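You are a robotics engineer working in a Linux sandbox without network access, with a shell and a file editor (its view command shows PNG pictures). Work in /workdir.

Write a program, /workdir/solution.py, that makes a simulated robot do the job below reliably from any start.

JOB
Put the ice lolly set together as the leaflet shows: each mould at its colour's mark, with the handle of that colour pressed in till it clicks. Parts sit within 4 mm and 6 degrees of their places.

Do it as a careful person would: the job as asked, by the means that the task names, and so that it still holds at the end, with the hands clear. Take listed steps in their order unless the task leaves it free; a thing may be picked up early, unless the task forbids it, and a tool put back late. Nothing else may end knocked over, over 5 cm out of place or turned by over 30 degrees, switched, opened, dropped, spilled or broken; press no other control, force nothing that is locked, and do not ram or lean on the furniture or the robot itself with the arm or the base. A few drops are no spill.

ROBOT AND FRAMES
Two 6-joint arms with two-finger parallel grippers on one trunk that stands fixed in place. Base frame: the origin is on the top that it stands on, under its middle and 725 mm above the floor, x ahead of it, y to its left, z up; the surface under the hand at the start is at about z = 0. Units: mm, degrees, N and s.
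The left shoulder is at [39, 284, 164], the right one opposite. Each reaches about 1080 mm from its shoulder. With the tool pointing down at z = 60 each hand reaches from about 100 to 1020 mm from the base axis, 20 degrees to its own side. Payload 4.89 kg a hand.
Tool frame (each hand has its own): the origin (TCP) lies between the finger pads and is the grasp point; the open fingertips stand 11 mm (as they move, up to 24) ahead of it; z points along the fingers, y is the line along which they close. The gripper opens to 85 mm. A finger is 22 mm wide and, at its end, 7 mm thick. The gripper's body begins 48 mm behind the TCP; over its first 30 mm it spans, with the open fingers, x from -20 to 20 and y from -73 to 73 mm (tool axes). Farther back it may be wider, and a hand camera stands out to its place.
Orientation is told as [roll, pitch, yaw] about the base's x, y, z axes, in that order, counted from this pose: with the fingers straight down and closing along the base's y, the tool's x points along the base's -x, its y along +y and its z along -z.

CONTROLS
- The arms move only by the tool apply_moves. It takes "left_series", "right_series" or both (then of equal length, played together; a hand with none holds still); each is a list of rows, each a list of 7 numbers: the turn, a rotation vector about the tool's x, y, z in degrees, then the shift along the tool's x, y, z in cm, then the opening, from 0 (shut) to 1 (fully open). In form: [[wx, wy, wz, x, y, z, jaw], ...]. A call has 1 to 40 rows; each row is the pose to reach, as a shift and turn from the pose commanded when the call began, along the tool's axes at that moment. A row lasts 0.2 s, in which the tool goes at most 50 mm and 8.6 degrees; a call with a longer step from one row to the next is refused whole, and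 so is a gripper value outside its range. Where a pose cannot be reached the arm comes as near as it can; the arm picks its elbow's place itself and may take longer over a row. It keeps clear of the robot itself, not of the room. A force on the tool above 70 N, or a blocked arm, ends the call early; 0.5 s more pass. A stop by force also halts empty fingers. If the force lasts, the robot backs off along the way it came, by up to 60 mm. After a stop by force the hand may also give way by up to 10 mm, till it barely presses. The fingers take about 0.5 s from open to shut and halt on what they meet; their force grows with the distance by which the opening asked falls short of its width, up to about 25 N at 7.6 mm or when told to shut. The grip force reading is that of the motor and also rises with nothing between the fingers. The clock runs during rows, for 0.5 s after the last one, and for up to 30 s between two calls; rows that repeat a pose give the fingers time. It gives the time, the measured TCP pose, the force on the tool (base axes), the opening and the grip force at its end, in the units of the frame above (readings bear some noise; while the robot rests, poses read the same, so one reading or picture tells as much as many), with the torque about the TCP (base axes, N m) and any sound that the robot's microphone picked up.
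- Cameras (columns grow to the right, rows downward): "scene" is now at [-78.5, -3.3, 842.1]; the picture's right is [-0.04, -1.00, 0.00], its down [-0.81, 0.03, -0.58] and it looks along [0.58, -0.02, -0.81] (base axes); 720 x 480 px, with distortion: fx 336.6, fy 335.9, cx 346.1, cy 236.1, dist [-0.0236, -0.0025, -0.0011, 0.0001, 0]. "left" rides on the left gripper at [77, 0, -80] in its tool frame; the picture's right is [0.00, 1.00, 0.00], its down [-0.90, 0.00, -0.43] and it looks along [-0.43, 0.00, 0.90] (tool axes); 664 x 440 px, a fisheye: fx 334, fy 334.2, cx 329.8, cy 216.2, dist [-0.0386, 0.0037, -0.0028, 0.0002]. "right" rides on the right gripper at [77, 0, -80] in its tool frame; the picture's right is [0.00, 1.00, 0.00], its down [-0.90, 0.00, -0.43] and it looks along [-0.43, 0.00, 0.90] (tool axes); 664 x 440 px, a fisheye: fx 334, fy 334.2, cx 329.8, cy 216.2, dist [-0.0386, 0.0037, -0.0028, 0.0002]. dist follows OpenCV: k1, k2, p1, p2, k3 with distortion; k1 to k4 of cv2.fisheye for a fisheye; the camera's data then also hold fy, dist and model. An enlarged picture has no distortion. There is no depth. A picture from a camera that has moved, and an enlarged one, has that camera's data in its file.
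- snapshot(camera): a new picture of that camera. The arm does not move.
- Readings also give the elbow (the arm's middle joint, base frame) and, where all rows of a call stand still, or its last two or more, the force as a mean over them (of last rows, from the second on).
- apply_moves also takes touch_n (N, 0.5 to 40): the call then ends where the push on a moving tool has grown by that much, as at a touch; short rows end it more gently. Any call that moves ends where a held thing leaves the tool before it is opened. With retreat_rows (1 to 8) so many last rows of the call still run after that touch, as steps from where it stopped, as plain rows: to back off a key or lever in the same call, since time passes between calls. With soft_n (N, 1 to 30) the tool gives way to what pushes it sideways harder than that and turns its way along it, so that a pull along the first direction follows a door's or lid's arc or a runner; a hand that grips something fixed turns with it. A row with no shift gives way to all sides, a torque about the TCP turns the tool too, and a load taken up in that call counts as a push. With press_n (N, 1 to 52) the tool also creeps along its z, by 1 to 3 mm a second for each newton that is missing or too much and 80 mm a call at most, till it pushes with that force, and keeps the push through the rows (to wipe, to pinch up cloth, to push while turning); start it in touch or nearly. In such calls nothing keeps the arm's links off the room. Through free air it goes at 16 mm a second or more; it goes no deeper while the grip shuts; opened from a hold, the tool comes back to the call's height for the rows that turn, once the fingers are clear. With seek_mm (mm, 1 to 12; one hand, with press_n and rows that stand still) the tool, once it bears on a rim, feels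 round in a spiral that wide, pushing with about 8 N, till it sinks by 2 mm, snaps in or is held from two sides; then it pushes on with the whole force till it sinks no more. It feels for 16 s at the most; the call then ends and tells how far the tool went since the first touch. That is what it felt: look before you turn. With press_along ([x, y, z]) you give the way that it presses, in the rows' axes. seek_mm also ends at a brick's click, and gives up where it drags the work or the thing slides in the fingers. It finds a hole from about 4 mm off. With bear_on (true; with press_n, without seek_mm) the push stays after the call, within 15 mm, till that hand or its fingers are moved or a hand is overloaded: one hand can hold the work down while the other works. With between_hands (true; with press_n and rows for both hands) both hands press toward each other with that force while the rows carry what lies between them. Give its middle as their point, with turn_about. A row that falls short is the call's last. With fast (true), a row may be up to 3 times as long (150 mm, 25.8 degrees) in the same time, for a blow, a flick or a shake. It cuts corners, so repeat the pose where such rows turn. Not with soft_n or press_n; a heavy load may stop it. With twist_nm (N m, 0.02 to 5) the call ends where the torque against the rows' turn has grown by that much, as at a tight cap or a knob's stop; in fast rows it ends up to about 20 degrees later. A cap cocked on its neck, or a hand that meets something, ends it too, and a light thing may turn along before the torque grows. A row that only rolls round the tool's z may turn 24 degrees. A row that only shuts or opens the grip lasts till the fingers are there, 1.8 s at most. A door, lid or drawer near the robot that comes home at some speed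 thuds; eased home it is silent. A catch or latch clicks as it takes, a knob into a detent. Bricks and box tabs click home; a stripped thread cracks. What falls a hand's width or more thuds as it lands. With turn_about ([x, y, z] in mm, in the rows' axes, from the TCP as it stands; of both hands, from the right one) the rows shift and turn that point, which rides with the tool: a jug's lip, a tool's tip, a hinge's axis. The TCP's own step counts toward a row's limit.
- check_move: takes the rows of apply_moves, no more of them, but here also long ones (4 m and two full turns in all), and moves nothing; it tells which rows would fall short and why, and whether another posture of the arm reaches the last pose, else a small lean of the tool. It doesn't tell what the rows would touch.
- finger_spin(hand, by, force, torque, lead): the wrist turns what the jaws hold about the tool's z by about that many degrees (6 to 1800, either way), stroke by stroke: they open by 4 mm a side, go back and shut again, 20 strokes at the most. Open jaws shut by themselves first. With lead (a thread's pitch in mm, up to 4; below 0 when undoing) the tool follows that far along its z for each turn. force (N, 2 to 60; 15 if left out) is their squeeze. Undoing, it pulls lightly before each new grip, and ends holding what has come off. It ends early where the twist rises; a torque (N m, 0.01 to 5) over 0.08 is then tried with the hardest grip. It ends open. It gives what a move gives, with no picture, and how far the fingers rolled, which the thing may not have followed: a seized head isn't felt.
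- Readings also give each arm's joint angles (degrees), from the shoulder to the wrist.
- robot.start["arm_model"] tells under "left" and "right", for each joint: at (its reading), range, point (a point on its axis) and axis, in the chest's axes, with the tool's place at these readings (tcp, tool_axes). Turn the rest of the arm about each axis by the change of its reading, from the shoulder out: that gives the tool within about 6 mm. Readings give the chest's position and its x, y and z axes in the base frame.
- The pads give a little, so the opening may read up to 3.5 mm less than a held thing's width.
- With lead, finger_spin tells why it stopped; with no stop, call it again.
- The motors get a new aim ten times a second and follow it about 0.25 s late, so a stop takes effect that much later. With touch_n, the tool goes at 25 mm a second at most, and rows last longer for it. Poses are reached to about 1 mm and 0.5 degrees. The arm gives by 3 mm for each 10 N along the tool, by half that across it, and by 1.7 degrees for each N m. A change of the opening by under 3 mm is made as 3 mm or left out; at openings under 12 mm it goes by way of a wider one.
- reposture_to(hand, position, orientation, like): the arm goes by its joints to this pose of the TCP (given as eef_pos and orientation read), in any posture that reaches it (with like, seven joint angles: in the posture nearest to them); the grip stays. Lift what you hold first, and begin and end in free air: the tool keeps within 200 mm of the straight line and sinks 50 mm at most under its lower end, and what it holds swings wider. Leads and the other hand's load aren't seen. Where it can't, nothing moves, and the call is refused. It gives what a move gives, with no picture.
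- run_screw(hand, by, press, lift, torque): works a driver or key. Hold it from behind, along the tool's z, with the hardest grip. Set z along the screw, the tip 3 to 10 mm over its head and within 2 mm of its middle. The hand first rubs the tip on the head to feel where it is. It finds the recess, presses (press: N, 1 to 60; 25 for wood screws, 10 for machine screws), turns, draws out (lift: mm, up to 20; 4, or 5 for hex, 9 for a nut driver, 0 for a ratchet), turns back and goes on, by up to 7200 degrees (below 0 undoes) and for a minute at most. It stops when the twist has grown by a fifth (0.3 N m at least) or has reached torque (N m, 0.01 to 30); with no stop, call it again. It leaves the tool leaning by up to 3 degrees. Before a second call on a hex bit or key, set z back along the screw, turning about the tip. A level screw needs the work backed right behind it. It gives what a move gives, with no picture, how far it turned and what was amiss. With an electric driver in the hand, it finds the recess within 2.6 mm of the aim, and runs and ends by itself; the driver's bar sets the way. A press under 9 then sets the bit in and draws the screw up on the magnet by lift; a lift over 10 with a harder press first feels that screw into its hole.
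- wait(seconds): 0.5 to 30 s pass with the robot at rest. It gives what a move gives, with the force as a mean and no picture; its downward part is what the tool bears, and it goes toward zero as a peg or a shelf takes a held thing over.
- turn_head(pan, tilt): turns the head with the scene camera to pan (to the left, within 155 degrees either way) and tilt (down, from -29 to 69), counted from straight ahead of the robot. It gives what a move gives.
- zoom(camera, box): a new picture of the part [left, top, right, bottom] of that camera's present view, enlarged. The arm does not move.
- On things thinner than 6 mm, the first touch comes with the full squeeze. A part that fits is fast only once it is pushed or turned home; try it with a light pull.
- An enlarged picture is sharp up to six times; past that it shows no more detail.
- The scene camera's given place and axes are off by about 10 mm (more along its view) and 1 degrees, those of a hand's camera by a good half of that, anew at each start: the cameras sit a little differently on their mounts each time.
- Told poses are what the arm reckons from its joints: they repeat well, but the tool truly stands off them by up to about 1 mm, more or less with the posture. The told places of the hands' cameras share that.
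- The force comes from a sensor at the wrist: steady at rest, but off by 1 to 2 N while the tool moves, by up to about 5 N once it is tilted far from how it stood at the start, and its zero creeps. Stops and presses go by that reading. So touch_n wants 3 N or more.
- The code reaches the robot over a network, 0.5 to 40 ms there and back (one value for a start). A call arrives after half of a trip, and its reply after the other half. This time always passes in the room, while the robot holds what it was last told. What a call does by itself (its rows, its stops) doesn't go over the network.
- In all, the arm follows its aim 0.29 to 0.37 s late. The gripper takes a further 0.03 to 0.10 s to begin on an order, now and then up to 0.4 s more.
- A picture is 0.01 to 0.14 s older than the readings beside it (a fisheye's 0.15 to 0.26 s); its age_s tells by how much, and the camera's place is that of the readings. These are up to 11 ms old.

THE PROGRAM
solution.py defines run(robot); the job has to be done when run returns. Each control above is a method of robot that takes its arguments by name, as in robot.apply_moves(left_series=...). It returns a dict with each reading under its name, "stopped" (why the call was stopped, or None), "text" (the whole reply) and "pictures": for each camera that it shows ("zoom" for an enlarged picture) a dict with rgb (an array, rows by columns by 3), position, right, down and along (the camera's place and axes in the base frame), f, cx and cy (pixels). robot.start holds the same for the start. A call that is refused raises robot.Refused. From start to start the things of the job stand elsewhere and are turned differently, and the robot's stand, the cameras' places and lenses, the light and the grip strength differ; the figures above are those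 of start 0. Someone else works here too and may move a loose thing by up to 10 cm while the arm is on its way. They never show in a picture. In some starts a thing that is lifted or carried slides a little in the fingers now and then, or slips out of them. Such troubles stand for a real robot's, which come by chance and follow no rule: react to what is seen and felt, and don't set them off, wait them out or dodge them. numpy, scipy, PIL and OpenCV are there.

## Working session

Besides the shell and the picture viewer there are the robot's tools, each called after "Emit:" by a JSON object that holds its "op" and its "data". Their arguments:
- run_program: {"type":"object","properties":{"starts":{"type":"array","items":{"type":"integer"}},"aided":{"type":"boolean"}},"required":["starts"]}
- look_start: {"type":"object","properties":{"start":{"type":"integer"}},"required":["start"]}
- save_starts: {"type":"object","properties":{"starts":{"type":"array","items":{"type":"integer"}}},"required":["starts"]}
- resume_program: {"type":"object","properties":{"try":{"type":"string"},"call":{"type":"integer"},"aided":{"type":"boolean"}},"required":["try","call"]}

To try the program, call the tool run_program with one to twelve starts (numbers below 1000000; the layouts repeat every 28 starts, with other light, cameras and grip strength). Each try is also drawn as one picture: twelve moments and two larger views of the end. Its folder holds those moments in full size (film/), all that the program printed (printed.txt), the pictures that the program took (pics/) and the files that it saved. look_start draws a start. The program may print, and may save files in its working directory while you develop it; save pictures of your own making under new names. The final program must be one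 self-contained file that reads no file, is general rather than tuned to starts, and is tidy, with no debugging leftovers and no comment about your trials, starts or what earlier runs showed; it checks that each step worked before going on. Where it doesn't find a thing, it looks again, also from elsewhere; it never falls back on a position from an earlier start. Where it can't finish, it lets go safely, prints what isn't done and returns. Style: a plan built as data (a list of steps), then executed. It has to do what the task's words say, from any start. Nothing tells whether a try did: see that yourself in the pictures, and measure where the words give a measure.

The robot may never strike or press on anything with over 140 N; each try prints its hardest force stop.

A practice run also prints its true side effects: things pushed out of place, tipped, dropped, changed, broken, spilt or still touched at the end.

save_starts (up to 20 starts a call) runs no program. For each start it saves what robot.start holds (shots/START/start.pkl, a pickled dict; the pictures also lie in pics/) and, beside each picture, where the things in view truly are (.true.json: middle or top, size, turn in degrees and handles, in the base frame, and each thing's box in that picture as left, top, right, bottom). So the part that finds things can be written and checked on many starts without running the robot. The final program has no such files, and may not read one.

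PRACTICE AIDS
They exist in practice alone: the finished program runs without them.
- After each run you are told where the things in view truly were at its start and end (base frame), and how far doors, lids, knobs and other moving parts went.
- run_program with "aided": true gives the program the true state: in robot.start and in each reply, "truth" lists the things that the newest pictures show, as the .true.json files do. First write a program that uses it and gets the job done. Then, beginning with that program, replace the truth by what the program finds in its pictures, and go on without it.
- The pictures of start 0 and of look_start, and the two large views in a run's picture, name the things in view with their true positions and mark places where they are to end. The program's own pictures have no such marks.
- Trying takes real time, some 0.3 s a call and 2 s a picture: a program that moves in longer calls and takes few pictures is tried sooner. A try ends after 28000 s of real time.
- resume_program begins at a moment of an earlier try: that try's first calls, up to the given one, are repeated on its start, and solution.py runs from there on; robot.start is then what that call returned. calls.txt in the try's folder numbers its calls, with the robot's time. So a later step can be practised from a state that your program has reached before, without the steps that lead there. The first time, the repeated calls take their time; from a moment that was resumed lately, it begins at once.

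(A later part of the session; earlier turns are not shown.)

```bash
cd /workdir && cat src/30_sight.py
```

```text
# ---------------------------------------------------------------- seeing

HUES = {"red": (0, 17), "orange": (28, 12), "yellow": (56, 14), "green": (122, 30),
        "teal": (178, 24), "blue": (219, 19), "purple": (280, 32)}
REST_LEVELS = np.array([0.0, BOARD_TOP, STAND_FLOOR, FRAME_TOP, RACK_TOP])


def ramp(value, low, high):
    return np.clip((value - low) / (high - low), 0, 1)


def freely(mm, degrees):
    return np.array([mm, mm, mm, degrees, degrees, degrees], float)


def sliding(mm, degrees):
    return np.array([mm, mm, 1e-3, 1e-3, 1e-3, degrees], float)


def grid(span, step):
    steps = np.arange(-span, span + step / 2, step)
    return np.array([(x, y, 0.0) for x in steps for y in steps])


class Camera:
    """A camera and how it truly sits on its mount."""

    def __init__(self, name):
        self.name, self.mount, self.calibrated = name, level(0, 0, 0, 0), False


class View:
    """One undistorted picture, where it was taken from, and the balls that covered the robot then."""

    def __init__(self, picture, camera, robot_balls):
        self.camera, self.robot_balls = camera, robot_balls
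        self.told = tool_pose(*(np.array(picture[key], float) for key in ("position", "along", "down")))
        self.f, self.centre = picture["f"], np.array([picture["cx"], picture["cy"]])
        self.rgb = cv2.GaussianBlur(np.asarray(picture["rgb"], np.float32) / 255, (0, 0), 0.8)
        self.maps = {}

    @property
    def pose(self):
        return self.told * self.camera.mount

    def project(self, points):
        q = self.pose.local(points)
        return self.centre + self.f * q[..., :2] / np.maximum(q[..., 2:], 1.0)

    def sample(self, image, points):
        """The image at a table of points in the room; not a number outside the picture."""
        pixels = np.clip(self.project(points), -9, 9999).astype(np.float32)
        return cv2.remap(image, pixels, None, cv2.INTER_LINEAR, borderValue=(np.nan,) * 4)

    def likeness(self, colour):
        """For each pixel, from 0 to 1, how much it looks like the colour."""
        if colour not in self.maps:
            hue, saturation, value = cv2.split(cv2.cvtColor(self.rgb, cv2.COLOR_RGB2HSV))
            if colour == "white":
                self.maps[colour] = ramp(saturation, 0.35, 0.03) * ramp(value, 0.2, 0.4)
            else:
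                middle, width = HUES[colour]
                strength = {"orange": ramp(saturation * (1 - hue / 60), 0.18, 0.48),
                            "teal": ramp(saturation, 0.08, 0.22), "green": ramp(saturation, 0.15, 0.4),
                            "purple": ramp(saturation, 0.15, 0.35)}.get(colour, ramp(saturation, 0.3, 0.6))
                near = ramp(np.abs((hue - middle + 180) % 360 - 180), width + 3, width - 3)
                self.maps[colour] = near * strength * ramp(value, 0.07, 0.18)
        return self.maps[colour]

    def behind_robot(self, points):
        centres, rays = self.robot_balls[:, :3] - self.pose.p, points - self.pose.p
        depth = unit(rays) @ centres.T
        return ((depth > 0) & (depth < np.linalg.norm(rays, axis=1)[:, None])
                & (dot(centres, centres) - depth ** 2 < self.robot_balls[:, 3] ** 2)).any(1)


class Scene:
    """The things on the table, and the fitting of their outlines to pictures."""

    def __init__(self):
        self.board, self.stand, self.frame, self.leaflet = new_board(), new_stand(), new_frame(), new_leaflet()
        self.moulds = {colour: new_mould(colour) for colour in COLOURS}
        self.handles = {colour: new_handle(colour) for colour in COLOURS}
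        self.parts = [*self.moulds.values(), *self.handles.values()]
        self.neck, self.keep_out = new_neck(), new_keep_out()
        self.things = [self.board, self.stand, self.frame, self.leaflet] + self.parts

    def known(self, *leaving_out):
        return [thing for thing in self.things if thing.pose is not None and thing not in leaving_out]

    def visible_outline(self, view, thing, pose):
        """The outline where nothing hides it and nothing of its own colour lies behind; also its share."""
        eye = view.pose.p
        points, out, colours = thing.outline(pose, eye)
        shown = np.isfinite(view.sample(view.rgb, points[None])[0, :, 0]) & ~view.behind_robot(points)
        for other in self.known(thing) if shown.any() else ():
            for colour, entry in other.entries(eye, points + 1.5 * out):
                shown &= (entry > 0.98) & ((colours != colour) | np.isinf(entry))
        return points[shown], out[shown], colours[shown], shown.mean()

    def edges(self, view, thing, reach):
        """For each outline point: how far out the picture's edge lies (mm), and the pixels per mm."""
        points, out, colours, _ = self.visible_outline(view, thing, thing.pose)
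        scale = np.linalg.norm(view.project(points + out) - view.project(points), axis=1)
        miss = np.full(len(points), np.nan)
        for colour in set(colours):
            chosen = np.flatnonzero(colours == colour)
            pixels = np.ceil(max(reach * np.median(scale[chosen]), 3))
            steps = np.arange(-pixels - 3, pixels + 3.1, 0.5)
            line = points[chosen, None] + (steps / scale[chosen, None])[..., None] * out[chosen, None]
            rgb, like = view.sample(view.rgb, line), view.sample(view.likeness(colour), line)
            contrast = np.linalg.norm(rgb[:, 5:-7] - rgb[:, 7:-5], axis=-1)
            drop = np.maximum(like[:, :-12] - like[:, 12:] - 0.06, 0)
            score = np.nan_to_num(contrast * np.sqrt(drop))
            rows, best = np.arange(len(score)), (score * (1 - 0.6 * (steps[6:-6] / pixels) ** 2)).argmax(1)
            before, peak, after = (score[rows, np.clip(best + k, 0, score.shape[1] - 1)] for k in (-1, 0, 1))
            offset = steps[6 + best] + 0.25 * (after - before) / np.maximum(2 * peak - before - after, 1e-6)
            found = (peak > 0.008) & (np.abs(offset - steps[6 + best]) < 1) & (np.abs(steps[6 + best]) < pixels)
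            miss[chosen[found]] = (offset / scale[chosen])[found]
        return points, out, miss, scale

    def adjust(self, views, spreads, reaches, camera=None):
        """Moves things, each within about its spread, and a camera's mount till outlines meet edges."""
        prior = np.concatenate([*spreads.values(), freely(10, 1) if camera else freely(1e-3, 1e-3)]) ** -2.0
        total = np.zeros(len(prior))
        for reach in reaches:
            rows, misses, scales = [], [], []
            for view, (k, thing) in product(views, enumerate(spreads)):
                points, out, miss, scale = self.edges(view, thing, reach)
                slope = np.zeros((len(points), len(prior)))
                slope[:, 6 * k:6 * k + 6] = np.c_[out, np.radians(np.cross(points - thing.pose.p, out))]
                if view.camera is camera:
                    eye = view.pose
                    slope[:, -6:] = -np.c_[out @ eye.R, np.radians(np.cross(points - eye.p, out)) @ eye.R]
                found = np.isfinite(miss)
                rows.append((slope * scale[:, None])[found])
                misses.append((miss * scale)[found])
                scales.append(scale[found])
            rows, misses, step = np.vstack(rows), np.concatenate(misses), np.zeros(len(prior))
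            for share in (0.6, 0.4, 0.25, 0.25):
                slack = np.maximum(share * reach * np.concatenate(scales), 0.6)
                weighted = rows.T / (1 + ((misses - rows @ step) / slack) ** 2) ** 1.5
                step = np.linalg.solve(weighted @ rows + np.diag(prior), weighted @ misses - prior * total)
            total += step
            for k, thing in enumerate(spreads):
                thing.pose = thing.pose.nudged(step[6 * k:6 * k + 6])
            if camera:
                camera.mount = camera.mount * Pose(step[-6:-3], turn(step[-3:]))

    def support(self, views, thing):
        """The share of the thing's visible outline that lies on edges; 0 where too little of it shows."""
        met, shown = [], 0.0
        for view in views:
            _, _, miss, scale = self.edges(view, thing, 2)
            met.append(np.abs(miss) < np.maximum(1.2 / scale, 0.9))
            shown += self.visible_outline(view, thing, thing.pose)[3]
        return np.concatenate(met).mean() if shown > 0.3 else 0.0

    def match(self, views, thing, guesses, shifts):
        """For each guess the shift at which the thing's colour stops best at its outline, best first."""
        results = []
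        for guess in guesses:
            score = np.zeros(len(shifts))
            for view in views:
                points, out, colours = thing.outline(guess, view.pose.p)
                chosen = np.flatnonzero(colours == thing.colour)[::1 + len(points) // 80]
                gap = max(0.6 * np.linalg.norm(shifts[1] - shifts[0]), 1.5 * view.pose.local(guess.p)[2] / view.f)
                inside, outside = (view.sample(view.likeness(thing.colour), shifts[:, None] + rim[chosen])
                                   for rim in (points - gap * out, points + gap * out))
                score += np.nan_to_num(inside - outside).mean(1)
            results.append((score.max(), guess.shifted(shifts[score.argmax()])))
        return [pose for _, pose in sorted(results, key=lambda result: -result[0])]

    def settle(self, views, thing, guesses, spread, reaches, enough=0.55):
        """Fits the thing from each guess and keeps the best fit; tells whether the pictures bear it out."""
        fits = [(enough, thing.pose, False)]
        for guess in guesses:
            thing.pose = guess
            self.adjust(views, {thing: spread}, reaches)
            fits.append((self.support(views, thing), thing.pose, True))
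            if fits[-1][0] > 0.85:
                break
        _, thing.pose, found = max(fits, key=lambda fit: fit[0])
        return found

    def flat_guess(self, view, thing, height, around, yaws, span=450, cell=4.0):
        """Where a flat thing's pattern fits best into the picture as seen from above."""
        def table(half):
            points = grid(half, cell)
            return points.reshape(2 * [round(len(points) ** 0.5)] + [3])

        ground, patch = table(span) + around * (1, 1, 0), table(cell * (np.abs(thing.skin).max() * 1.2 // cell))
        like = view.likeness(thing.colour) - (thing.colour == "white") * view.likeness("teal")
        top = np.nan_to_num(view.sample(like, ground + (height + thing.solids[0].pose.p[2]) * Z))
        for other in self.known(thing):
            if other.colour == thing.colour:
                top[other.plan_view(other.pose.local(ground))] = 0
        inside = thing.plan_view(patch).astype(np.float32)
        border = cv2.dilate(inside, np.ones((9, 9))) - inside
        pattern, middle = inside / inside.sum() - border / border.sum(), (len(patch) - 1) / 2
        fits = []
        for yaw in yaws:
            turned = cv2.warpAffine(pattern, cv2.getRotationMatrix2D((middle, middle), yaw, 1), pattern.shape)
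            score = cv2.filter2D(top, -1, turned, borderType=cv2.BORDER_CONSTANT)
            fits.append((score.max(), *ground.reshape(-1, 3)[score.argmax(), :2], height, yaw))
        return level(*max(fits)[1:])

    def colour_spots(self, views, colour, count=6):
        """The places over the table where the views agree on a part-sized patch of the colour."""
        ground = self.board.pose.points(np.stack(np.mgrid[-600:200:5.0, -760:760:5.0, 0:1], -1)[:, :, 0])
        spots = []
        for height in (20, 48, 76):
            seen = np.array([view.sample(view.likeness(colour), ground + height * Z) for view in views])
            top = (np.nansum(seen, 0) / (np.isfinite(seen).sum(0) + 0.3)).astype(np.float32)
            patch = cv2.GaussianBlur(top, (0, 0), 2) - cv2.GaussianBlur(top, (0, 0), 9)
            peaks = (patch == cv2.dilate(patch, np.ones((9, 9)))) & (patch > 0.05)
            spots += zip(patch[peaks], ground[peaks] + height * Z)
        return [place for _, place in sorted(spots, key=lambda spot: -spot[0])[:3 * count]]

    def find_part(self, views, thing):
        """Searches the views for a mould or a handle: upright first, then lying or leaning."""
        spots = self.colour_spots(views, thing.colour)
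        tilts = (90, 60) if thing.kind == "mould" else (73, 108)
        for axes in ([Z], [turn(heading(yaw) * tilt) @ Z for tilt in tilts for yaw in range(0, 360, 30)]):
            guesses = []
            for spot, axis in product(spots, axes):
                pose = Pose(spot, upright_to(axis))
                drops = REST_LEVELS - thing.foot(pose)
                guesses += [pose.shifted(drop * Z) for drop in drops if abs(drop) < 17]
            guesses = self.match(views, thing, guesses, grid(16, 4))
            vacant = (guess for guess in guesses if self.vacant(thing, guess))
            if self.settle(views, thing, islice(vacant, 4), freely(6, 6), (6, 3, 2), 0.65):
                return True
        return False

    def vacant(self, thing, pose):
        core = pose.points([(0, 0, -20), (0, 0, 0), (0, 0, 20)])
        return all(other.distance(core, np.full(3, 9.0)).min() > 5 for other in self.known(thing) if other.round)

    def follow_part(self, views, thing):
        """Finds a part again near where it was last seen."""
        near = self.match(views, thing, [thing.pose.shifted(rise * Z) for rise in (0, -8, 8)], grid(10, 2))
        return self.settle(views, thing, near[:2] + [thing.pose], freely(5, 5), (4, 2, 1.5))

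    def stands_upright(self, views, thing):
        """Tries the part as standing straight on one of the known levels, and keeps that where it fits as well."""
        if angle(thing.pose.z, Z) > 15:
            return False
        upright, sight = Pose(thing.pose.p, np.eye(3)), thing.pose.p - views[-1].pose.p
        drops = sorted(REST_LEVELS - thing.foot(upright), key=abs)
        guesses = [upright.shifted(drop * sight / sight[2]) for drop in drops if abs(drop) < 14]
        enough = max(0.5, self.support(views, thing) - 0.12)
        return self.settle(views, thing, guesses, sliding(5, 1e-3), (4, 2, 1.5), enough)

    def find_mouth(self, views, mould):
        """Turns the mould's axis toward the end that shows a dark bore; tells how clear that was."""
        evidence = 0.0
        for view, end in product(views, (-1, 1)):
            rings = mould.pose.points(circle(12) * np.array([9, 15.5])[:, None, None] + 36 * end * Z)
            facing = end * dot(mould.pose.z, unit(view.pose.p - rings.mean((0, 1))))
            bore, rim = np.median(view.sample(view.rgb, rings).sum(-1), 1)
            hidden = [entry < 1 for other in self.known(mould) for _, entry in other.entries(view.pose.p, rings[0])]
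            if facing > 0.3 and np.isfinite(bore + rim) and not np.any(hidden + [view.behind_robot(rings[0])]):
                evidence += end * facing * np.clip(0.8 - bore / (rim + 1e-3), -0.2, 0.2)
        if evidence < 0:
            mould.pose = Pose(mould.pose.p, upright_to(-mould.pose.z))
        return abs(evidence)

    def read_marks(self, views):
        """Each colour's place along the stand, from the marks on one of its rims."""
        readings = []
        for side in (-1, 1):
            spots = np.array([[(side * RIM_OFFSET, y + along, STAND_RIM) for along in (-6, 0, 6)] for y in SLOTS])
            seen = np.array([[view.sample(view.likeness(colour), self.stand.pose.points(spots)).mean(1)
                              for view in views] for colour in COLOURS])
            scores = np.nansum(seen, 1) / np.maximum(np.isfinite(seen).sum(1), 1)
            colours, slots = linear_sum_assignment(-scores)
            readings.append((np.sort(scores[colours, slots])[1], side, slots))
        second_faintest, side, slots = max(readings, key=lambda reading: reading[0])
        if second_faintest < 0.1:
            raise Trouble("the colour marks could not be read")
        self.stand.solids = new_stand().solids + [Block(colour, (side * RIM_OFFSET, y, STAND_RIM - 3.8), (2.2, 11, 4))
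                                                  for colour, y in zip(COLOURS, SLOTS[slots])]
        return dict(zip(COLOURS, SLOTS[slots]))
```

```bash
cd /workdir && cat src/40_arm.py src/45_plan.py
```

```text
# ---------------------------------------------------------------- moving

FULL_OPENING, RELEASE_SPARE, AMPLE_GAP = 85.0, 12.0, 15.0
LINK_BALLS = (18, 4, 3, 12, 4, 4, 3)


@dataclass
class Handling:
    """How a kind of thing is taken: grips are tool poses in its own axes, the best liked at the lowest cost."""
    width: float
    lift: float
    entry: float
    spins: tuple
    grips: Pose
    costs: np.ndarray


def round_handling(width, lift, entry, heights, setbacks):
    options = [(lean, height, back) for lean, height, back in product(range(-135, 136, 15), heights, setbacks)
               if lean and (abs(lean) <= 90 or height == heights[-1])]
    lean, height, back = np.array([(0, heights[0], 0)] + options, float).T
    along = heading(lean)[:, [1, 2, 0]] * (1, 1, -1)
    grips = tool_pose(height[:, None] * Z - back[:, None] * along, along, Y)
    costs = np.sqrt(np.abs(lean)) + (lean / 25) ** 2 + back / 3 + np.abs(height - heights[0]) / 10
    return Handling(width, lift, entry, tuple(range(0, 360, 15)), grips, costs)


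def frame_handling():
    y, z = np.array(list(product((0, -52, 52), (12, 18)))).T
    return Handling(50, 60, 14, (0, 180), tool_pose(np.c_[0 * y, y, z], -Z, X), np.abs(y) / 10 + z - 12)


def leaflet_handling():
    y, lean, flip = np.array(list(product(range(-180, 181, 30), range(-40, 41, 10), (-1, 1)))).T
    normal, _, up = turn(-Y * SHEET_LEAN).T
    along = heading(lean)[:, :2] @ np.array([-up, Y])
    grips = tool_pose(SHEET_FOOT * X + (SHEET_HEIGHT + 2) * up + y[:, None] * Y, along, flip[:, None] * normal)
    return Handling(3, 50, 0, (0,), grips, np.abs(y) / 40 + np.abs(lean) / 10)


HANDLING = {"mould": round_handling(35, 96, 38, (29, 20, 8), (0, 7, 14)),
            "handle": round_handling(18, 100, 50, (38,), (0, 8, 17)),
            "frame": frame_handling(), "leaflet": leaflet_handling()}


def way_out(thing, tool):
    return -tool.z if thing.kind == "leaflet" else Z


def crowding(gaps):
    """A cost that grows as the gaps narrow and is infinite at a contact."""
    return np.where(gaps.min(-1) < 0, np.inf, 4 * np.sqrt(((1 - gaps / AMPLE_GAP) ** 4).sum(-1)))


class Arm:
    def __init__(self, robot, side, scene):
        self.robot, self.side, self.scene, self.camera = robot, side, scene, Camera(side)
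        self.linkage = Linkage(np.add(robot.start["chest position"], robot.start["arm_model"][side]["point"][0]))
        self.other = self.held = self.grasp = self.taken_at = None
        self.clicked = self.parked = False
        self.read(robot.start)
        self.opening, self.rest, self.rest_joints = min(self.width, FULL_OPENING), self.pose, (-10, 0)

    def read(self, reply):
        position, angles, self.force, self.width, self.joints = (
            np.array(reply[f"{self.side}_{name}"], float)
            for name in ("eef_pos", "orientation", "force", "width", "joint angles"))
        self.pose = Pose(position, Rotation.from_euler("xyz", angles, degrees=True).as_matrix() * (-1, 1, -1))
        self.clicked |= bool(re.search("heard:.*(snap|click)", reply["text"]))

    def balls(self, poses, opening):
        """Centres and radii of balls that cover hand and arm at each pose, and the joints' slack."""
        _, slack, links = self.linkage.solve(poses)
        hand = hand_balls(opening)
        centres, radii = [poses.points(hand[:, :3])], [hand[:, 3]]
        for (a, b, radius), count in zip(links, LINK_BALLS):
            centres.append(np.linspace(a, b, count, axis=-2))
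            radii.append(np.full(count, radius))
        return np.concatenate(centres, -2), np.concatenate(radii), slack

    def as_obstacle(self):
        """The arm where it rests while the other one works."""
        solids = [Block("other", (a + b) / 2, (r, r, np.linalg.norm(b - a) / 2 + r), R=upright_to(b - a))
                  for a, b, r in self.linkage.solve(self.rest)[2]]
        solids.append(Block("other", self.rest.at(20, 0, -90), (90, 75, 115), R=self.rest.R))
        return Thing("arm", "other", solids, level(0, 0, 0, 0), margin=15)

    def gaps(self, poses, opening):
        """For each pose, the spare room of the joints and of every ball; at fingers and load it counts triple."""
        centres, radii, slack = self.balls(poses, opening)
        radii = radii + np.interp(radii, (8, 25, 45), (0, 3, 8))
        if self.held:
            load = self.grasp.points(self.held.skin[::1 + len(self.held.skin) // 100])
            centres, radii = np.concatenate([centres, poses.points(load)], 1), np.r_[radii, np.full(len(load), 6)]
        points = centres.reshape(-1, 3)
        free = np.minimum(np.tile(radii + AMPLE_GAP, len(poses)), points[:, 2])
        for thing in self.scene.known(self.held) + [self.scene.neck, self.scene.keep_out, self.other.as_obstacle()]:
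            free = thing.distance(points, free)
        gaps = (free.reshape(len(poses), -1) - radii) * np.where(radii < 10, 3, 1)
        return np.minimum(np.c_[gaps, slack], AMPLE_GAP)

    def cost(self, poses, opening, shifts=(0,)):
        """How crowded the arm is at worst at each pose, shifted in each of these ways."""
        cost = np.where(self.linkage.solve(poses)[1] < 0, np.inf, 0.0)
        for shift in shifts:
            left = np.isfinite(cost)
            if left.any():
                cost[left] = np.maximum(cost[left], crowding(self.gaps(poses.shifted(shift)[left], opening)))
        return cost

    def effort(self, poses):
        return (np.abs(self.linkage.roll(poses) - self.linkage.roll(self.pose)) + angle(poses.z, self.pose.z)) / 90

    def holds(self, thing, pose, grips, spare):
        """For each grip, the best tool pose to hold the thing at this pose, and its cost."""
        how = HANDLING[thing.kind]
        if thing.round:
            across = np.cross(Z, pose.z) if abs(pose.z[2]) < 0.98 else self.scene.stand.pose.R[:, 0]
            pose = tool_pose(pose.p, pose.z, across)
        tools = stack([pose * level(0, 0, 0, spin) * grips for spin in how.spins])
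        shifts = [way_out(thing, tools) * how.lift * share for share in (0, 1, 0.5, 0.2)]
        with supposing(thing, pose):
            cost = (self.cost(tools, how.width + spare, shifts) + self.effort(tools)).reshape(-1, len(grips))
        return tools[cost.argmin(0) * len(grips) + np.arange(len(grips))], cost.min(0)

    def route(self, goal):
        """Stops on a free way to the goal: straight, over the top, or by a place farther off."""
        ends = self.gaps(stack([self.pose, goal]), self.width)
        least, top = np.minimum(ends.min(0), 0) - 2, max(self.pose.p[2], goal.p[2])
        ways = [[]] + [[end.shifted(Z * (top + rise - end.p[2])) for end in (self.pose, goal)]
                       for rise in (0, 30, 70, 130, 200)]
        middle = self.linkage.line(self.pose, goal)
        middle = middle[len(middle) // 2]
        for far, rise, yaw in product((80, 180), (30, 130), range(0, 360, 45)):
            aside = middle.shifted(far * heading(yaw) + Z * rise)
            ways += [[aside], [self.pose.shifted(Z * rise), aside, goal.shifted(Z * rise)]]
        for way in ways:
            stops = [self.pose, *way, goal]
            if (self.gaps(stack(list(map(self.linkage.line, stops, stops[1:]))), self.width) >= least).all():
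                return stops[1:]
        return None

    def move(self, goal, opening=None, step=40.0, rest=1, **guard):
        """Goes straight to the goal. A stop is a trouble unless it is what the guard asks for."""
        self.opening, self.parked = self.opening if opening is None else opening, False
        poses = stack([self.linkage.line(self.pose, goal, step, 7.5)] + [goal] * rest)
        for first in range(0, len(poses), 40):
            rows = self.pose.inverse() * poses[first:first + 40]
            rows = np.c_[Rotation.from_matrix(rows.R).as_rotvec(degrees=True), rows.p / 10,
                         np.full(len(rows), self.opening / FULL_OPENING)]
            reply = self.robot.apply_moves(**{f"{self.side}_series": rows.round(4).tolist()}, **guard)
            self.read(reply)
            if self.held:
                self.held.pose = self.pose * self.grasp
                if "left the tool" in reply["text"] or self.width < HANDLING[self.held.kind].width - 12:
                    lost, self.held.pose, self.held = self.held, None, None
                    raise Trouble(f"the {lost} slipped out of the fingers")
            if reply["stopped"]:
                break
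        if not guard and (reply["stopped"] or np.linalg.norm(self.pose.p - goal.p) > 8):
            raise Trouble(f"the {self.side} arm did not arrive ({reply['stopped']})")
        return reply

    def travel(self, goal):
        stops = self.route(goal)
        if stops is None:
            raise NoRoom(f"the {self.side} arm has no free way")
        for stop in stops:
            if np.linalg.norm(stop.p - self.pose.p) > 0.3 or np.abs(stop.R - self.pose.R).max() > 0.003:
                self.move(stop)

    def travel_to_best(self, poses, costs):
        """Goes to the cheapest of the poses that has a free way, and tells which it was."""
        costs = costs + self.cost(poses, self.width) + self.effort(poses)
        for k in np.argsort(costs)[:8]:
            if np.isfinite(costs[k]) and self.route(poses[k]):
                self.travel(poses[k])
                return k
        raise NoRoom(f"the {self.side} arm finds no free place")

    def set_opening(self, opening):
        self.move(self.pose, opening, rest=3)

    def park(self):
        """Raises the hand high over its own side of the table."""
        if not self.parked:
            swing, *_, roll = self.linkage.solve(self.pose)[0]
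            options = np.array([*product((-20, -10, 0, 10, 20, 30, swing), (-10, 0, 10)), self.rest_joints])
            poses = stack([self.linkage.tool_at((s, a, 55 - a, 55, 90, np.clip(roll, -90, 90))) for s, a in options])
            self.rest_joints = options[self.travel_to_best(poses, np.abs(options - self.rest_joints).sum(1) / 20)]
            self.rest, self.parked = self.pose, True

    def lower(self, goal, touch=8.0, step=4.0):
        """Feels its way to the goal and tells how far short of it something stopped the tool."""
        start = self.pose.p
        self.move(goal, step=step, touch_n=touch)
        return dot(goal.p - self.pose.p, unit(goal.p - start))

    def press(self, force, **options):
        self.move(self.pose, rest=7, press_n=force, press_along=(-self.pose.R[2]).tolist(), **options)

    def ease_off(self, unloaded):
        """Rises till the tool bears no more than it did in free air."""
        for _ in range(6):
            load = self.force[2] - unloaded[2]
            if load < 4:
                break
            self.move(self.pose.shifted(Z * 0.35 * load), touch_n=40)

    def take(self, thing):
        self.set_opening(0)
        if abs(self.width - HANDLING[thing.kind].width + 1) > 4:
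            thing.pose = None
            raise Trouble(f"the fingers missed the {thing}")
        self.held, self.grasp, self.taken_at = thing, self.pose.inverse() * thing.pose, self.pose

    def release(self):
        thing, self.held = self.held, None
        self.set_opening(HANDLING[thing.kind].width + RELEASE_SPARE)
        self.move(self.pose.shifted(way_out(thing, self.pose) * HANDLING[thing.kind].lift), step=15)

    def unfold(self):
        """Brings an arm that starts bent over backward up, round and forward into its working posture."""
        swing, lean, _, bend, pitch, _, roll = self.joints
        if abs(swing - self.linkage.solve(self.pose)[0][0]) < 10:
            return
        for s, a, b, share in ((swing, (lean - 15) / 2, (bend + 27) / 2, 1), (swing, -15, 27, 1),
                               (0.67 * swing, -15, 27, 0.67), (0.4 * swing, -5, 20, 0.4), (20, 0, 35, 0.1)):
            pose = self.linkage.tool_at((s, a, b, a + b, 90, self.linkage.side * roll * share))
            angles = Rotation.from_matrix(pose.R * (-1, 1, -1)).as_euler("xyz", degrees=True)
            reply = self.robot.reposture_to(hand=self.side, position=pose.p.tolist(), orientation=angles.tolist(),
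                                            like=[float(q) for q in (s, a, 0, b, a + b, 90, roll * share)])
            self.read(reply)
            self.rest = self.pose
            if reply["stopped"]:
                raise Trouble(f"the {self.side} arm could not unfold ({reply['stopped']})")


@contextmanager
def supposing(thing, pose):
    true_pose, thing.pose = thing.pose, pose
    try:
        yield
    finally:
        thing.pose = true_pose


# ---------------------------------------------------------------- choosing how to move a thing

RELAY_SPOTS = ((-70, 60), (-45, -60), (90, -250), (-110, 60), (30, -260))


@dataclass
class Transfer:
    arm: Arm
    goal: Pose
    pick: Pose
    put: Pose
    spare: float
    cost: float


def cheapest(transfers):
    return min((t for t in transfers if t and np.isfinite(t.cost)), key=lambda t: t.cost, default=None)


def best_transfer(arms, thing, goal):
    """The arm and the grip with which the thing is best taken to the goal, or None; the first arm is preferred."""
    how, best = HANDLING[thing.kind], None
    for count, spare, good_enough in ((1, 20, 15), (None, 20, np.inf), (None, 10, np.inf)):
        for rank, arm in enumerate(arms):
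            picks, taking = arm.holds(thing, thing.pose, how.grips[:count], spare)
            usable = np.flatnonzero(np.isfinite(taking))
            if len(usable):
                puts, leaving = arm.holds(thing, goal, how.grips[usable], RELEASE_SPARE)
                costs = taking[usable] + leaving + how.costs[usable] + 3 * rank
                k = costs.argmin()
                best = cheapest([best, Transfer(arm, goal, picks[usable[k]], puts[k], spare, costs[k])])
        if best and best.cost < good_enough:
            break
    return best


def is_free(scene, arms, thing, pose, gap):
    """Whether the thing could rest at the pose with this gap to everything beside it."""
    points = pose.points(thing.skin)
    points[:, 2] = np.maximum(points[:, 2], points[:, 2].min() + gap + 1)
    others = scene.known(thing) + [scene.neck] + [arm.as_obstacle() for arm in arms]
    return all(other.distance(points, np.full(len(points), gap + 1.0)).min() > gap for other in others)


def best_relay(scene, arms, thing, goal):
    """A transfer to a free spot on the board from which the goal can be reached with a new grip."""
    options, grips = [], HANDLING[thing.kind].grips
    if not any(np.isfinite(arm.holds(thing, thing.pose, grips, 10)[1]).any() for arm in arms):
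        return None
    for x, y in RELAY_SPOTS:
        for axis in (Z, Y, -Y):
            spot = scene.board.pose * Pose(np.array([x, y, 0.0]), upright_to(axis))
            if axis is Z and thing.kind == "handle":
                continue
            if thing.kind == "handle":
                spot = Pose(spot.p, upright_to(spot.z + 0.3 * Z))
            spot = spot.shifted(Z * (BOARD_TOP - thing.foot(spot)))
            first = is_free(scene, [], thing, spot, 6) and best_transfer(arms, thing, spot)
            with supposing(thing, spot):
                second = first and best_transfer(arms, thing, goal)
            if second:
                options.append(replace(first, cost=first.cost + second.cost))
        if options:
            break
    return cheapest(options)


def best_clearing(scene, arms, errands):
    """A slide of the leaflet that lets the first of the errands (thing, goal) be done, and most of the others."""
    leaflet, options = scene.leaflet, []
    for distance in (60, 90, 120, 150, -60, -120):
        aside = leaflet.pose * level(0, distance, 0, 0)
        slide = is_free(scene, [], leaflet, aside, 8) and best_transfer(arms, leaflet, aside)
        if slide and is_free(scene, [slide.arm.other], leaflet, aside, -15):
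            with supposing(leaflet, aside):
                transfers = [best_transfer(arms, *errand) for errand in errands]
            if transfers[0]:
                options.append(replace(slide, cost=slide.cost + sum(t.cost if t else 60 for t in transfers)))
    return cheapest(options)
```

```bash
cd /workdir && cat src/50_job.py
```

```text
# ---------------------------------------------------------------- the job

WHOLE_VIEW, TABLE_VIEW = [0, 0, 720, 480], [110, 80, 610, 413]
WIDE_VIEW, CLOSE_VIEW = [62, 0, 602, 358], [112, 0, 552, 290]
HAND_CAMERA, CLEAR_SIGHT = np.array([77.0, 0, -80]), unit(np.array([-0.22, 0, 1]))
SURVEY_SPOTS = ((0, 220, 270), (-30, 60, 230), (-30, -120, 260), (-40, -300, 310))
SEARCH_SPOTS = ((0, 0), (0, 300), (0, -300), (-230, 0), (-200, -450), (-200, 450), (50, -560), (50, 560))


class Job:
    def __init__(self, robot):
        self.robot, self.scene, self.head = robot, Scene(), Camera("scene")
        left, right = self.arms = [Arm(robot, side, self.scene) for side in ("left", "right")]
        left.other, right.other = right, left
        self.slots, self.leaflet_home = {}, None

    # Looking

    def look(self, camera, box=CLOSE_VIEW):
        picture = self.robot.zoom(camera=camera.name, box=box)["pictures"]["zoom"]
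        balls = np.vstack([np.column_stack(arm.balls(arm.pose, arm.width)[:2]) for arm in self.arms])
        apart = np.linalg.norm(balls[:, :3] - picture["position"], axis=1) > balls[:, 3] + 25
        return View(picture, camera, balls[apart])

    def look_at(self, arm, target, distance, earlier=(), box=WIDE_VIEW):
        """A view of the target, as a list of one, from as new a side as the arm allows; empty if it allows none."""
        leans = [Z * 0] + [heading(yaw) * tilt for tilt in (20, 40) for yaw in range(0, 360, 45)]
        R = stack([tool_pose(0 * Z, turn(lean) @ -Z, heading(np.arange(0, 360, 30))) for lean in leans]).R
        poses = Pose(target - R @ (HAND_CAMERA + distance * CLEAR_SIGHT), R)
        costs = angle(poses.z, -Z) / 15
        for view in earlier:
            costs += 6 * np.exp(-angle(R[..., 1], view.pose.R[:, 0]) / 50)
            costs += 6 * np.exp(-angle(R @ CLEAR_SIGHT, target - view.pose.p) / 20)
        try:
            arm.travel_to_best(poses, costs)
        except NoRoom:
            return []
        return [self.look(arm.camera, box)]

    def find_flat(self, views, thing, height):
        scene, spread = self.scene, freely(10, 4) if thing.kind == "frame" and self.slots else sliding(20, 4)
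        guesses = (scene.flat_guess(view, thing, height, scene.board.pose.p, range(0, 180, 3)) for view in views)
        return scene.settle(views, thing, guesses, spread, (10, 6, 3, 2), 0.25)

    def find_leaflet(self, views):
        scene, leaflet = self.scene, self.scene.leaflet
        if leaflet.pose is not None and scene.settle(views, leaflet, [leaflet.pose], sliding(10, 2), (12, 6, 3), 0.6):
            return
        guesses = [scene.board.pose * level(-300, y, 0, yaw) for y in (-200, 0, 200) for yaw in range(-45, 46, 5)]
        guesses = scene.match(views, leaflet, guesses, grid(120, 10))[:3]
        if not scene.settle(views, leaflet, guesses, sliding(20, 5), (20, 10, 5), 0.3):
            raise Trouble("the leaflet is not to be seen")

    def identify(self, views, thing):
        if thing.round:
            return self.scene.find_part(views, thing)
        return self.find_flat(views, thing, 25 * (thing.kind == "frame"))

    def search(self, things):
        """Looks for what is not known, from the head and then with a hand from one place after another."""
        views = []
        for (x, y), arm in product(SEARCH_SPOTS, self.arms[:]):
            if all(thing.pose is not None for thing in things):
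                return
            if arm is not self.arms[0] and y * arm.linkage.side < 400:
                continue
            self.use(arm)
            views = views[-2:] + self.look_at(arm, self.scene.board.pose.at(x, y, 20), 340)
            head_view = self.look(self.head, TABLE_VIEW)
            for thing in things:
                if thing.pose is None:
                    self.identify([head_view] + views, thing)
        if any(thing.pose is None for thing in things):
            raise Trouble("not found: " + ", ".join(str(thing) for thing in things if thing.pose is None))

    def examine(self, arm, thing):
        """Measures the thing from close by, and from several sides unless it simply stands."""
        scene, views = self.scene, [self.look(arm.camera)]
        if thing.round:
            found = scene.follow_part(views, thing)
        else:
            found = scene.settle(views, thing, [thing.pose], freely(5, 2), (6, 3, 1.5, 1))
        if not found:
            thing.pose = None
            raise Trouble(f"the {thing} is not where it was")
        if thing.round and not scene.stands_upright(views, thing):
            for _ in range(2):
                views += self.look_at(arm, thing.pose.p, 200, views, CLOSE_VIEW)
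            scene.adjust(views, {thing: freely(8, 8)}, (8, 4, 2, 1.5))
        if thing.kind == "mould" and scene.find_mouth(views, thing) < 0.05:
            for end in (-1, 1):
                views += self.look_at(arm, thing.pose.at(0, 0, 90 * end), 170, views)
            scene.find_mouth(views, thing)

    # Handling

    def use(self, arm):
        """Gives the table over to this arm, which first learns how its camera sits."""
        if arm is not self.arms[0]:
            arm.other.park()
            self.arms.reverse()
        if not arm.camera.calibrated:
            scene, views = self.scene, []
            for y in (0, -100, -40, -140):
                views += self.look_at(arm, scene.stand.pose.at(0, y, 20), 240, views)
            fixed = {thing: sliding(1e-3, 1e-3) for thing in (scene.board, scene.stand, scene.frame) if thing.pose}
            scene.adjust(views, fixed, (14, 10, 6, 3), arm.camera)
            loose = {thing: sliding(2, 0.3) for thing in scene.known(scene.board, scene.leaflet)}
            scene.adjust(views, loose, (3, 2, 1), arm.camera)
            if not views or scene.support(views, scene.stand) < 0.4:
                raise Trouble(f"the {arm.side} camera could not be calibrated")
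            arm.camera.calibrated = True

    def anchor(self, thing):
        """What the thing sits on, and its place there."""
        if thing.kind == "handle":
            return self.scene.moulds[thing.colour], level(0, 0, 28, 0)
        if thing.kind == "mould":
            return self.scene.stand, level(0, self.slots[thing.colour], STAND_FLOOR + 36, 0)
        return self.scene.stand, level(0, 0, FRAME_TOP - 4, 0)

    def goal(self, thing):
        base, place = self.anchor(thing)
        return base.pose * place

    def is_home(self, thing):
        goal = self.goal(thing)
        return np.linalg.norm(thing.pose.p - goal.p) < 3.5 and angle(thing.pose.z, goal.z) < 5

    def choose(self, thing):
        """A transfer to the thing's place, if need be with the leaflet slid aside, or else to a handier spot."""
        scene, goal = self.scene, self.goal(thing)
        if not scene.vacant(thing, goal):
            raise Trouble(f"the place of the {thing} is taken")
        transfer = best_transfer(self.arms, thing, goal)
        if not transfer:
            blocked = [mould for mould in scene.known(thing) if mould.kind == "mould" and not self.is_home(mould)
                       and not best_transfer(self.arms, mould, self.goal(mould))]
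            slide = best_clearing(scene, self.arms, [(part, self.goal(part)) for part in [thing] + blocked])
            if slide:
                self.leaflet_home = self.leaflet_home or scene.leaflet.pose
                self.slide_leaflet(slide)
                transfer = best_transfer(self.arms, thing, goal)
        transfer = transfer or thing.round and best_relay(scene, self.arms, thing, goal)
        if not transfer:
            raise Trouble(f"no hand can get at the {thing}")
        return transfer

    def slide_leaflet(self, slide):
        arm, leaflet = slide.arm, self.scene.leaflet
        self.use(arm)
        arm.travel(slide.pick.shifted(-50 * slide.pick.z))
        arm.set_opening(35)
        if arm.lower(slide.pick, touch=4) > 5:
            raise Trouble("the fingers met something at the leaflet")
        arm.take(leaflet)
        arm.lower(slide.put, touch=12)
        arm.release()
        arm.park()
        self.find_leaflet([self.look(self.head, TABLE_VIEW)])

    def pick_up(self, thing):
        """Lifts the thing and tells the transfer meant for it; None if it turns out to be in its place."""
        how, transfer = HANDLING[thing.kind], self.choose(thing)
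        for _ in range(3):
            arm = transfer.arm
            self.use(arm)
            arm.travel(transfer.pick.shifted(Z * 0.8 * how.lift))
            arm.set_opening(FULL_OPENING)
            self.examine(arm, thing)
            if thing.kind != "handle" and self.is_home(thing):
                return None
            transfer = best_transfer([arm], thing, self.goal(thing)) or self.choose(thing)
            if transfer.arm is arm is self.arms[0] and not arm.parked:
                break
        else:
            raise Trouble(f"no steady plan for the {thing}")
        arm.set_opening(how.width + transfer.spare)
        arm.travel(transfer.pick.shifted(Z * 0.5 * how.lift))
        if arm.lower(transfer.pick, touch=6) > 3:
            thing.pose = None
            raise Trouble(f"the fingers met something at the {thing}")
        arm.take(thing)
        arm.move(arm.pose.shifted(Z * how.lift), step=15)
        return transfer

    def aim(self, arm, goal):
        """The tool's pose that brings what it holds to the goal with the least turn."""
        thing = arm.held
        if thing.round:
            goal = Pose(goal.p, thing.pose.R @ upright_to(goal.z @ thing.pose.R))
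        elif dot(goal.R[:, 0], thing.pose.R[:, 0]) < 0:
            goal = goal * level(0, 0, 0, 180)
        return goal * arm.grasp.inverse()

    def check_grasp(self, arm):
        """Measures how the held thing sits in the fingers now."""
        thing, views = arm.held, [self.look(arm.camera)]
        guesses = [(arm.pose * Pose(0 * Z, turn(Y * swing)) * arm.grasp).shifted(-Z * sag)
                   for swing in (0, -8, 8) for sag in (0, 8)]
        self.scene.settle(views, thing, guesses, freely(4, 3), (6, 4, 2, 1, 1))
        arm.grasp = arm.pose.inverse() * thing.pose
        return views

    def seat(self, arm, put):
        """Lowers the held thing into its place, lets go once it is down, and looks at the result."""
        scene, thing = self.scene, arm.held
        how, base = HANDLING[thing.kind], self.anchor(thing)[0]
        aside = -70 * scene.board.pose.R[:, 0] * (thing.kind == "frame")
        for attempt in range(4):
            arm.travel(put.shifted(Z * how.lift + aside))
            views = self.check_grasp(arm)
            if not scene.settle(views, base, [base.pose], sliding(2, 0.2), (4, 2, 1), 0.3):
                base.pose = None
                raise Trouble(f"the {base} is not where it was")
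            put = self.aim(arm, self.goal(thing))
            arm.travel(put.shifted(Z * (how.lift - 5)))
            for _ in range(2):
                arm.move(put.shifted(Z * (how.entry + 12)), step=15)
            unloaded, arm.clicked = arm.force, False
            short = arm.lower(put.shifted(-2 * Z), step=3) - 2
            if thing.kind == "handle" and short < 7:
                for force in (20, 50):
                    if not arm.clicked:
                        arm.press(force)
            elif 2.5 < short < how.entry - 1.5:
                arm.press(10, seek_mm=3)
                short = arm.pose.p[2] - put.p[2]
            arm.ease_off(unloaded)
            if short < (7 if thing.kind == "handle" else 2.5):
                break
            arm.move(put.shifted(Z * how.lift), step=15)
        else:
            raise Trouble(f"the {thing} does not go in")
        arm.release()
        arm.travel(arm.pose.shifted(aside))
        thing.pose = self.goal(thing)
        views = [self.look(arm.camera)]
        if not scene.settle(views, thing, [thing.pose], sliding(2, 0.2), (3, 1.5), 0.45):
            thing.pose = None
        if thing.pose is None or not self.is_home(thing):
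            raise Trouble(f"the {thing} does not sit in its place")
        if thing.kind == "handle" and not arm.clicked:
            raise Trouble(f"the {thing} did not click")

    def put_down(self, arm, put):
        arm.travel(put.shifted(Z * 50))
        arm.lower(put.shifted(-10 * Z), touch=5, step=3)
        arm.release()

    def recover(self):
        """Backs the working hand off, sets down what it still holds, and looks for what has gone astray."""
        arm, scene = self.arms[0], self.scene
        if not arm.held and arm.opening < arm.width + 1 < 50:
            arm.set_opening(arm.width + RELEASE_SPARE)
        if arm.pose.p[2] < 170:
            arm.lower(arm.pose.shifted(Z * (180 - arm.pose.p[2])), touch=25)
        if arm.held:
            thing = arm.held
            shifts = [scene.board.pose.at(x, y, BOARD_TOP) - [*thing.pose.p[:2], thing.foot(thing.pose)]
                      for x, y in RELAY_SPOTS]
            puts = [arm.pose.shifted(shift) for shift in shifts
                    if is_free(scene, [], thing, thing.pose.shifted(shift), 6)]
            self.put_down(arm, (puts + [arm.taken_at])[0])
        if self.slots:
            self.search(scene.things)

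    # Steps

    def survey(self):
        """Finds everything, and learns how the head's and the left hand's cameras sit."""
        scene, arm = self.scene, self.arms[0]
        board, stand, frame, leaflet = scene.board, scene.stand, scene.frame, scene.leaflet
        for each in self.arms:
            each.unfold()
        for pan, box in ((0, TABLE_VIEW), (-35, WHOLE_VIEW), (35, WHOLE_VIEW)):
            self.robot.turn_head(pan=pan, tilt=60)
            above = self.look(self.head, box)
            guess = scene.flat_guess(above, board, 0, 450 * X, range(0, 360, 4), span=720, cell=8.0)
            if (scene.settle([above], board, [guess], sliding(20, 4), (16, 8, 4), 0.2)
                    and self.find_flat([above], frame, 30)):
                break
        else:
            raise Trouble("the board is not to be seen")
        self.find_leaflet([above])
        scene.keep_out.pose, leaflet.margin, from_head = board.pose, 45, unit(above.pose.local(frame.pose.p))

        views = self.look_at(arm, board.pose.at(0, 60, 20), 360)
        if not (views and self.find_flat(views, frame, 30) and self.find_flat(views, stand, 0)):
            raise Trouble("the frame and the stand are not to be seen")
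        correction = turn(np.degrees(np.cross(from_head, unit(above.pose.local(frame.pose.p)))))
        before, self.head.mount = above.pose, self.head.mount * Pose(0 * Z, correction)
        for thing in (board, leaflet):
            thing.pose = thing.pose.shifted((above.pose.at(*before.local(thing.pose.p)) - thing.pose.p) * (1, 1, 0))
        flat = {thing: sliding(15, 3) for thing in (board, stand, frame, leaflet)}
        landmarks = {**flat, frame: sliding(1e-3, 1e-3), stand: sliding(1e-3, 1e-3)}
        scene.adjust([above], landmarks, (16, 10, 6, 3), self.head)
        leaflet.margin = 15

        for x, y, distance in SURVEY_SPOTS:
            views += self.look_at(arm, board.pose.at(x, y, 30), distance, views)
        scene.adjust(views, {thing: flat[thing] for thing in (board, stand, frame)}, (16, 12, 8, 4), arm.camera)
        scene.adjust(views, {thing: flat[thing] for thing in (stand, frame)}, (3, 1.5, 1), arm.camera)
        if len(views) < 3 or scene.support(views, frame) < 0.6:
            raise Trouble("the views of the frame do not agree")
        scene.adjust([above] + views, landmarks, (12, 8, 4, 2), self.head)
        scene.keep_out.pose, leaflet.margin, arm.camera.calibrated = board.pose, 0, True
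        for part in scene.parts:
            scene.find_part([above] + views, part)
        self.slots = scene.read_marks(views)
        for each in self.arms:
            each.park()
        self.search(scene.parts)

    def fit(self, kind, colour=None):
        """Brings the frame, a mould or a handle to its place."""
        thing = next(t for t in self.scene.things if t.kind == kind and colour in (None, t.colour))
        for _ in range(4):
            self.search([self.anchor(thing)[0], thing])
            transfer = self.pick_up(thing)
            if not transfer:
                return
            if np.allclose(transfer.goal.p, self.goal(thing).p):
                return self.seat(transfer.arm, transfer.put)
            transfer.arm.travel(transfer.put.shifted(Z * HANDLING[kind].lift))
            self.check_grasp(transfer.arm)
            self.put_down(transfer.arm, self.aim(transfer.arm, transfer.goal))
        raise Trouble(f"the {thing} cannot be turned the right way up")

    def restore_leaflet(self):
        leaflet, home = self.scene.leaflet, self.leaflet_home
        if home:
            slide = best_transfer(self.arms, leaflet, home)
            if not slide:
                raise Trouble("no hand can get at the leaflet")
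            self.slide_leaflet(slide)
            if np.linalg.norm(leaflet.pose.p - home.p) > 25:
                raise Trouble("the leaflet is not back in its place")

    def withdraw(self):
        for arm in self.arms:
            arm.park()


@dataclass(eq=False)
class Step:
    """Steps of one stage may be taken in any order; a stage begins when those before it are done."""
    stage: int
    title: str
    action: callable
    arguments: tuple = ()
    tries: int = 0


def make_plan():
    return [Step(0, "find the parts and read the marks", Job.survey),
            Step(1, "frame onto the stand's pins", Job.fit, ("frame",)),
            *(Step(2, f"{colour} mould to its mark", Job.fit, ("mould", colour)) for colour in COLOURS),
            *(Step(3, f"{colour} handle clicked in", Job.fit, ("handle", colour)) for colour in COLOURS),
            Step(4, "leaflet back in its place", Job.restore_leaflet),
            Step(5, "hands clear", Job.withdraw)]


def run(robot):
    job, todo = Job(robot), make_plan()
    while todo:
        step = min(todo, key=lambda step: (step.stage, step.tries // 2))
        if step.tries == 6:
            break
        step.tries += 1
        try:
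            step.action(job, *step.arguments)
            todo.remove(step)
        except (Trouble, robot.Refused) as trouble:
            print(f"{step.title}: {trouble}")
            with suppress(Trouble, robot.Refused):
                job.recover()
    if todo:
        print("Not done:", "; ".join(step.title for step in todo))
    else:
        print("The lolly set is put together.")
```

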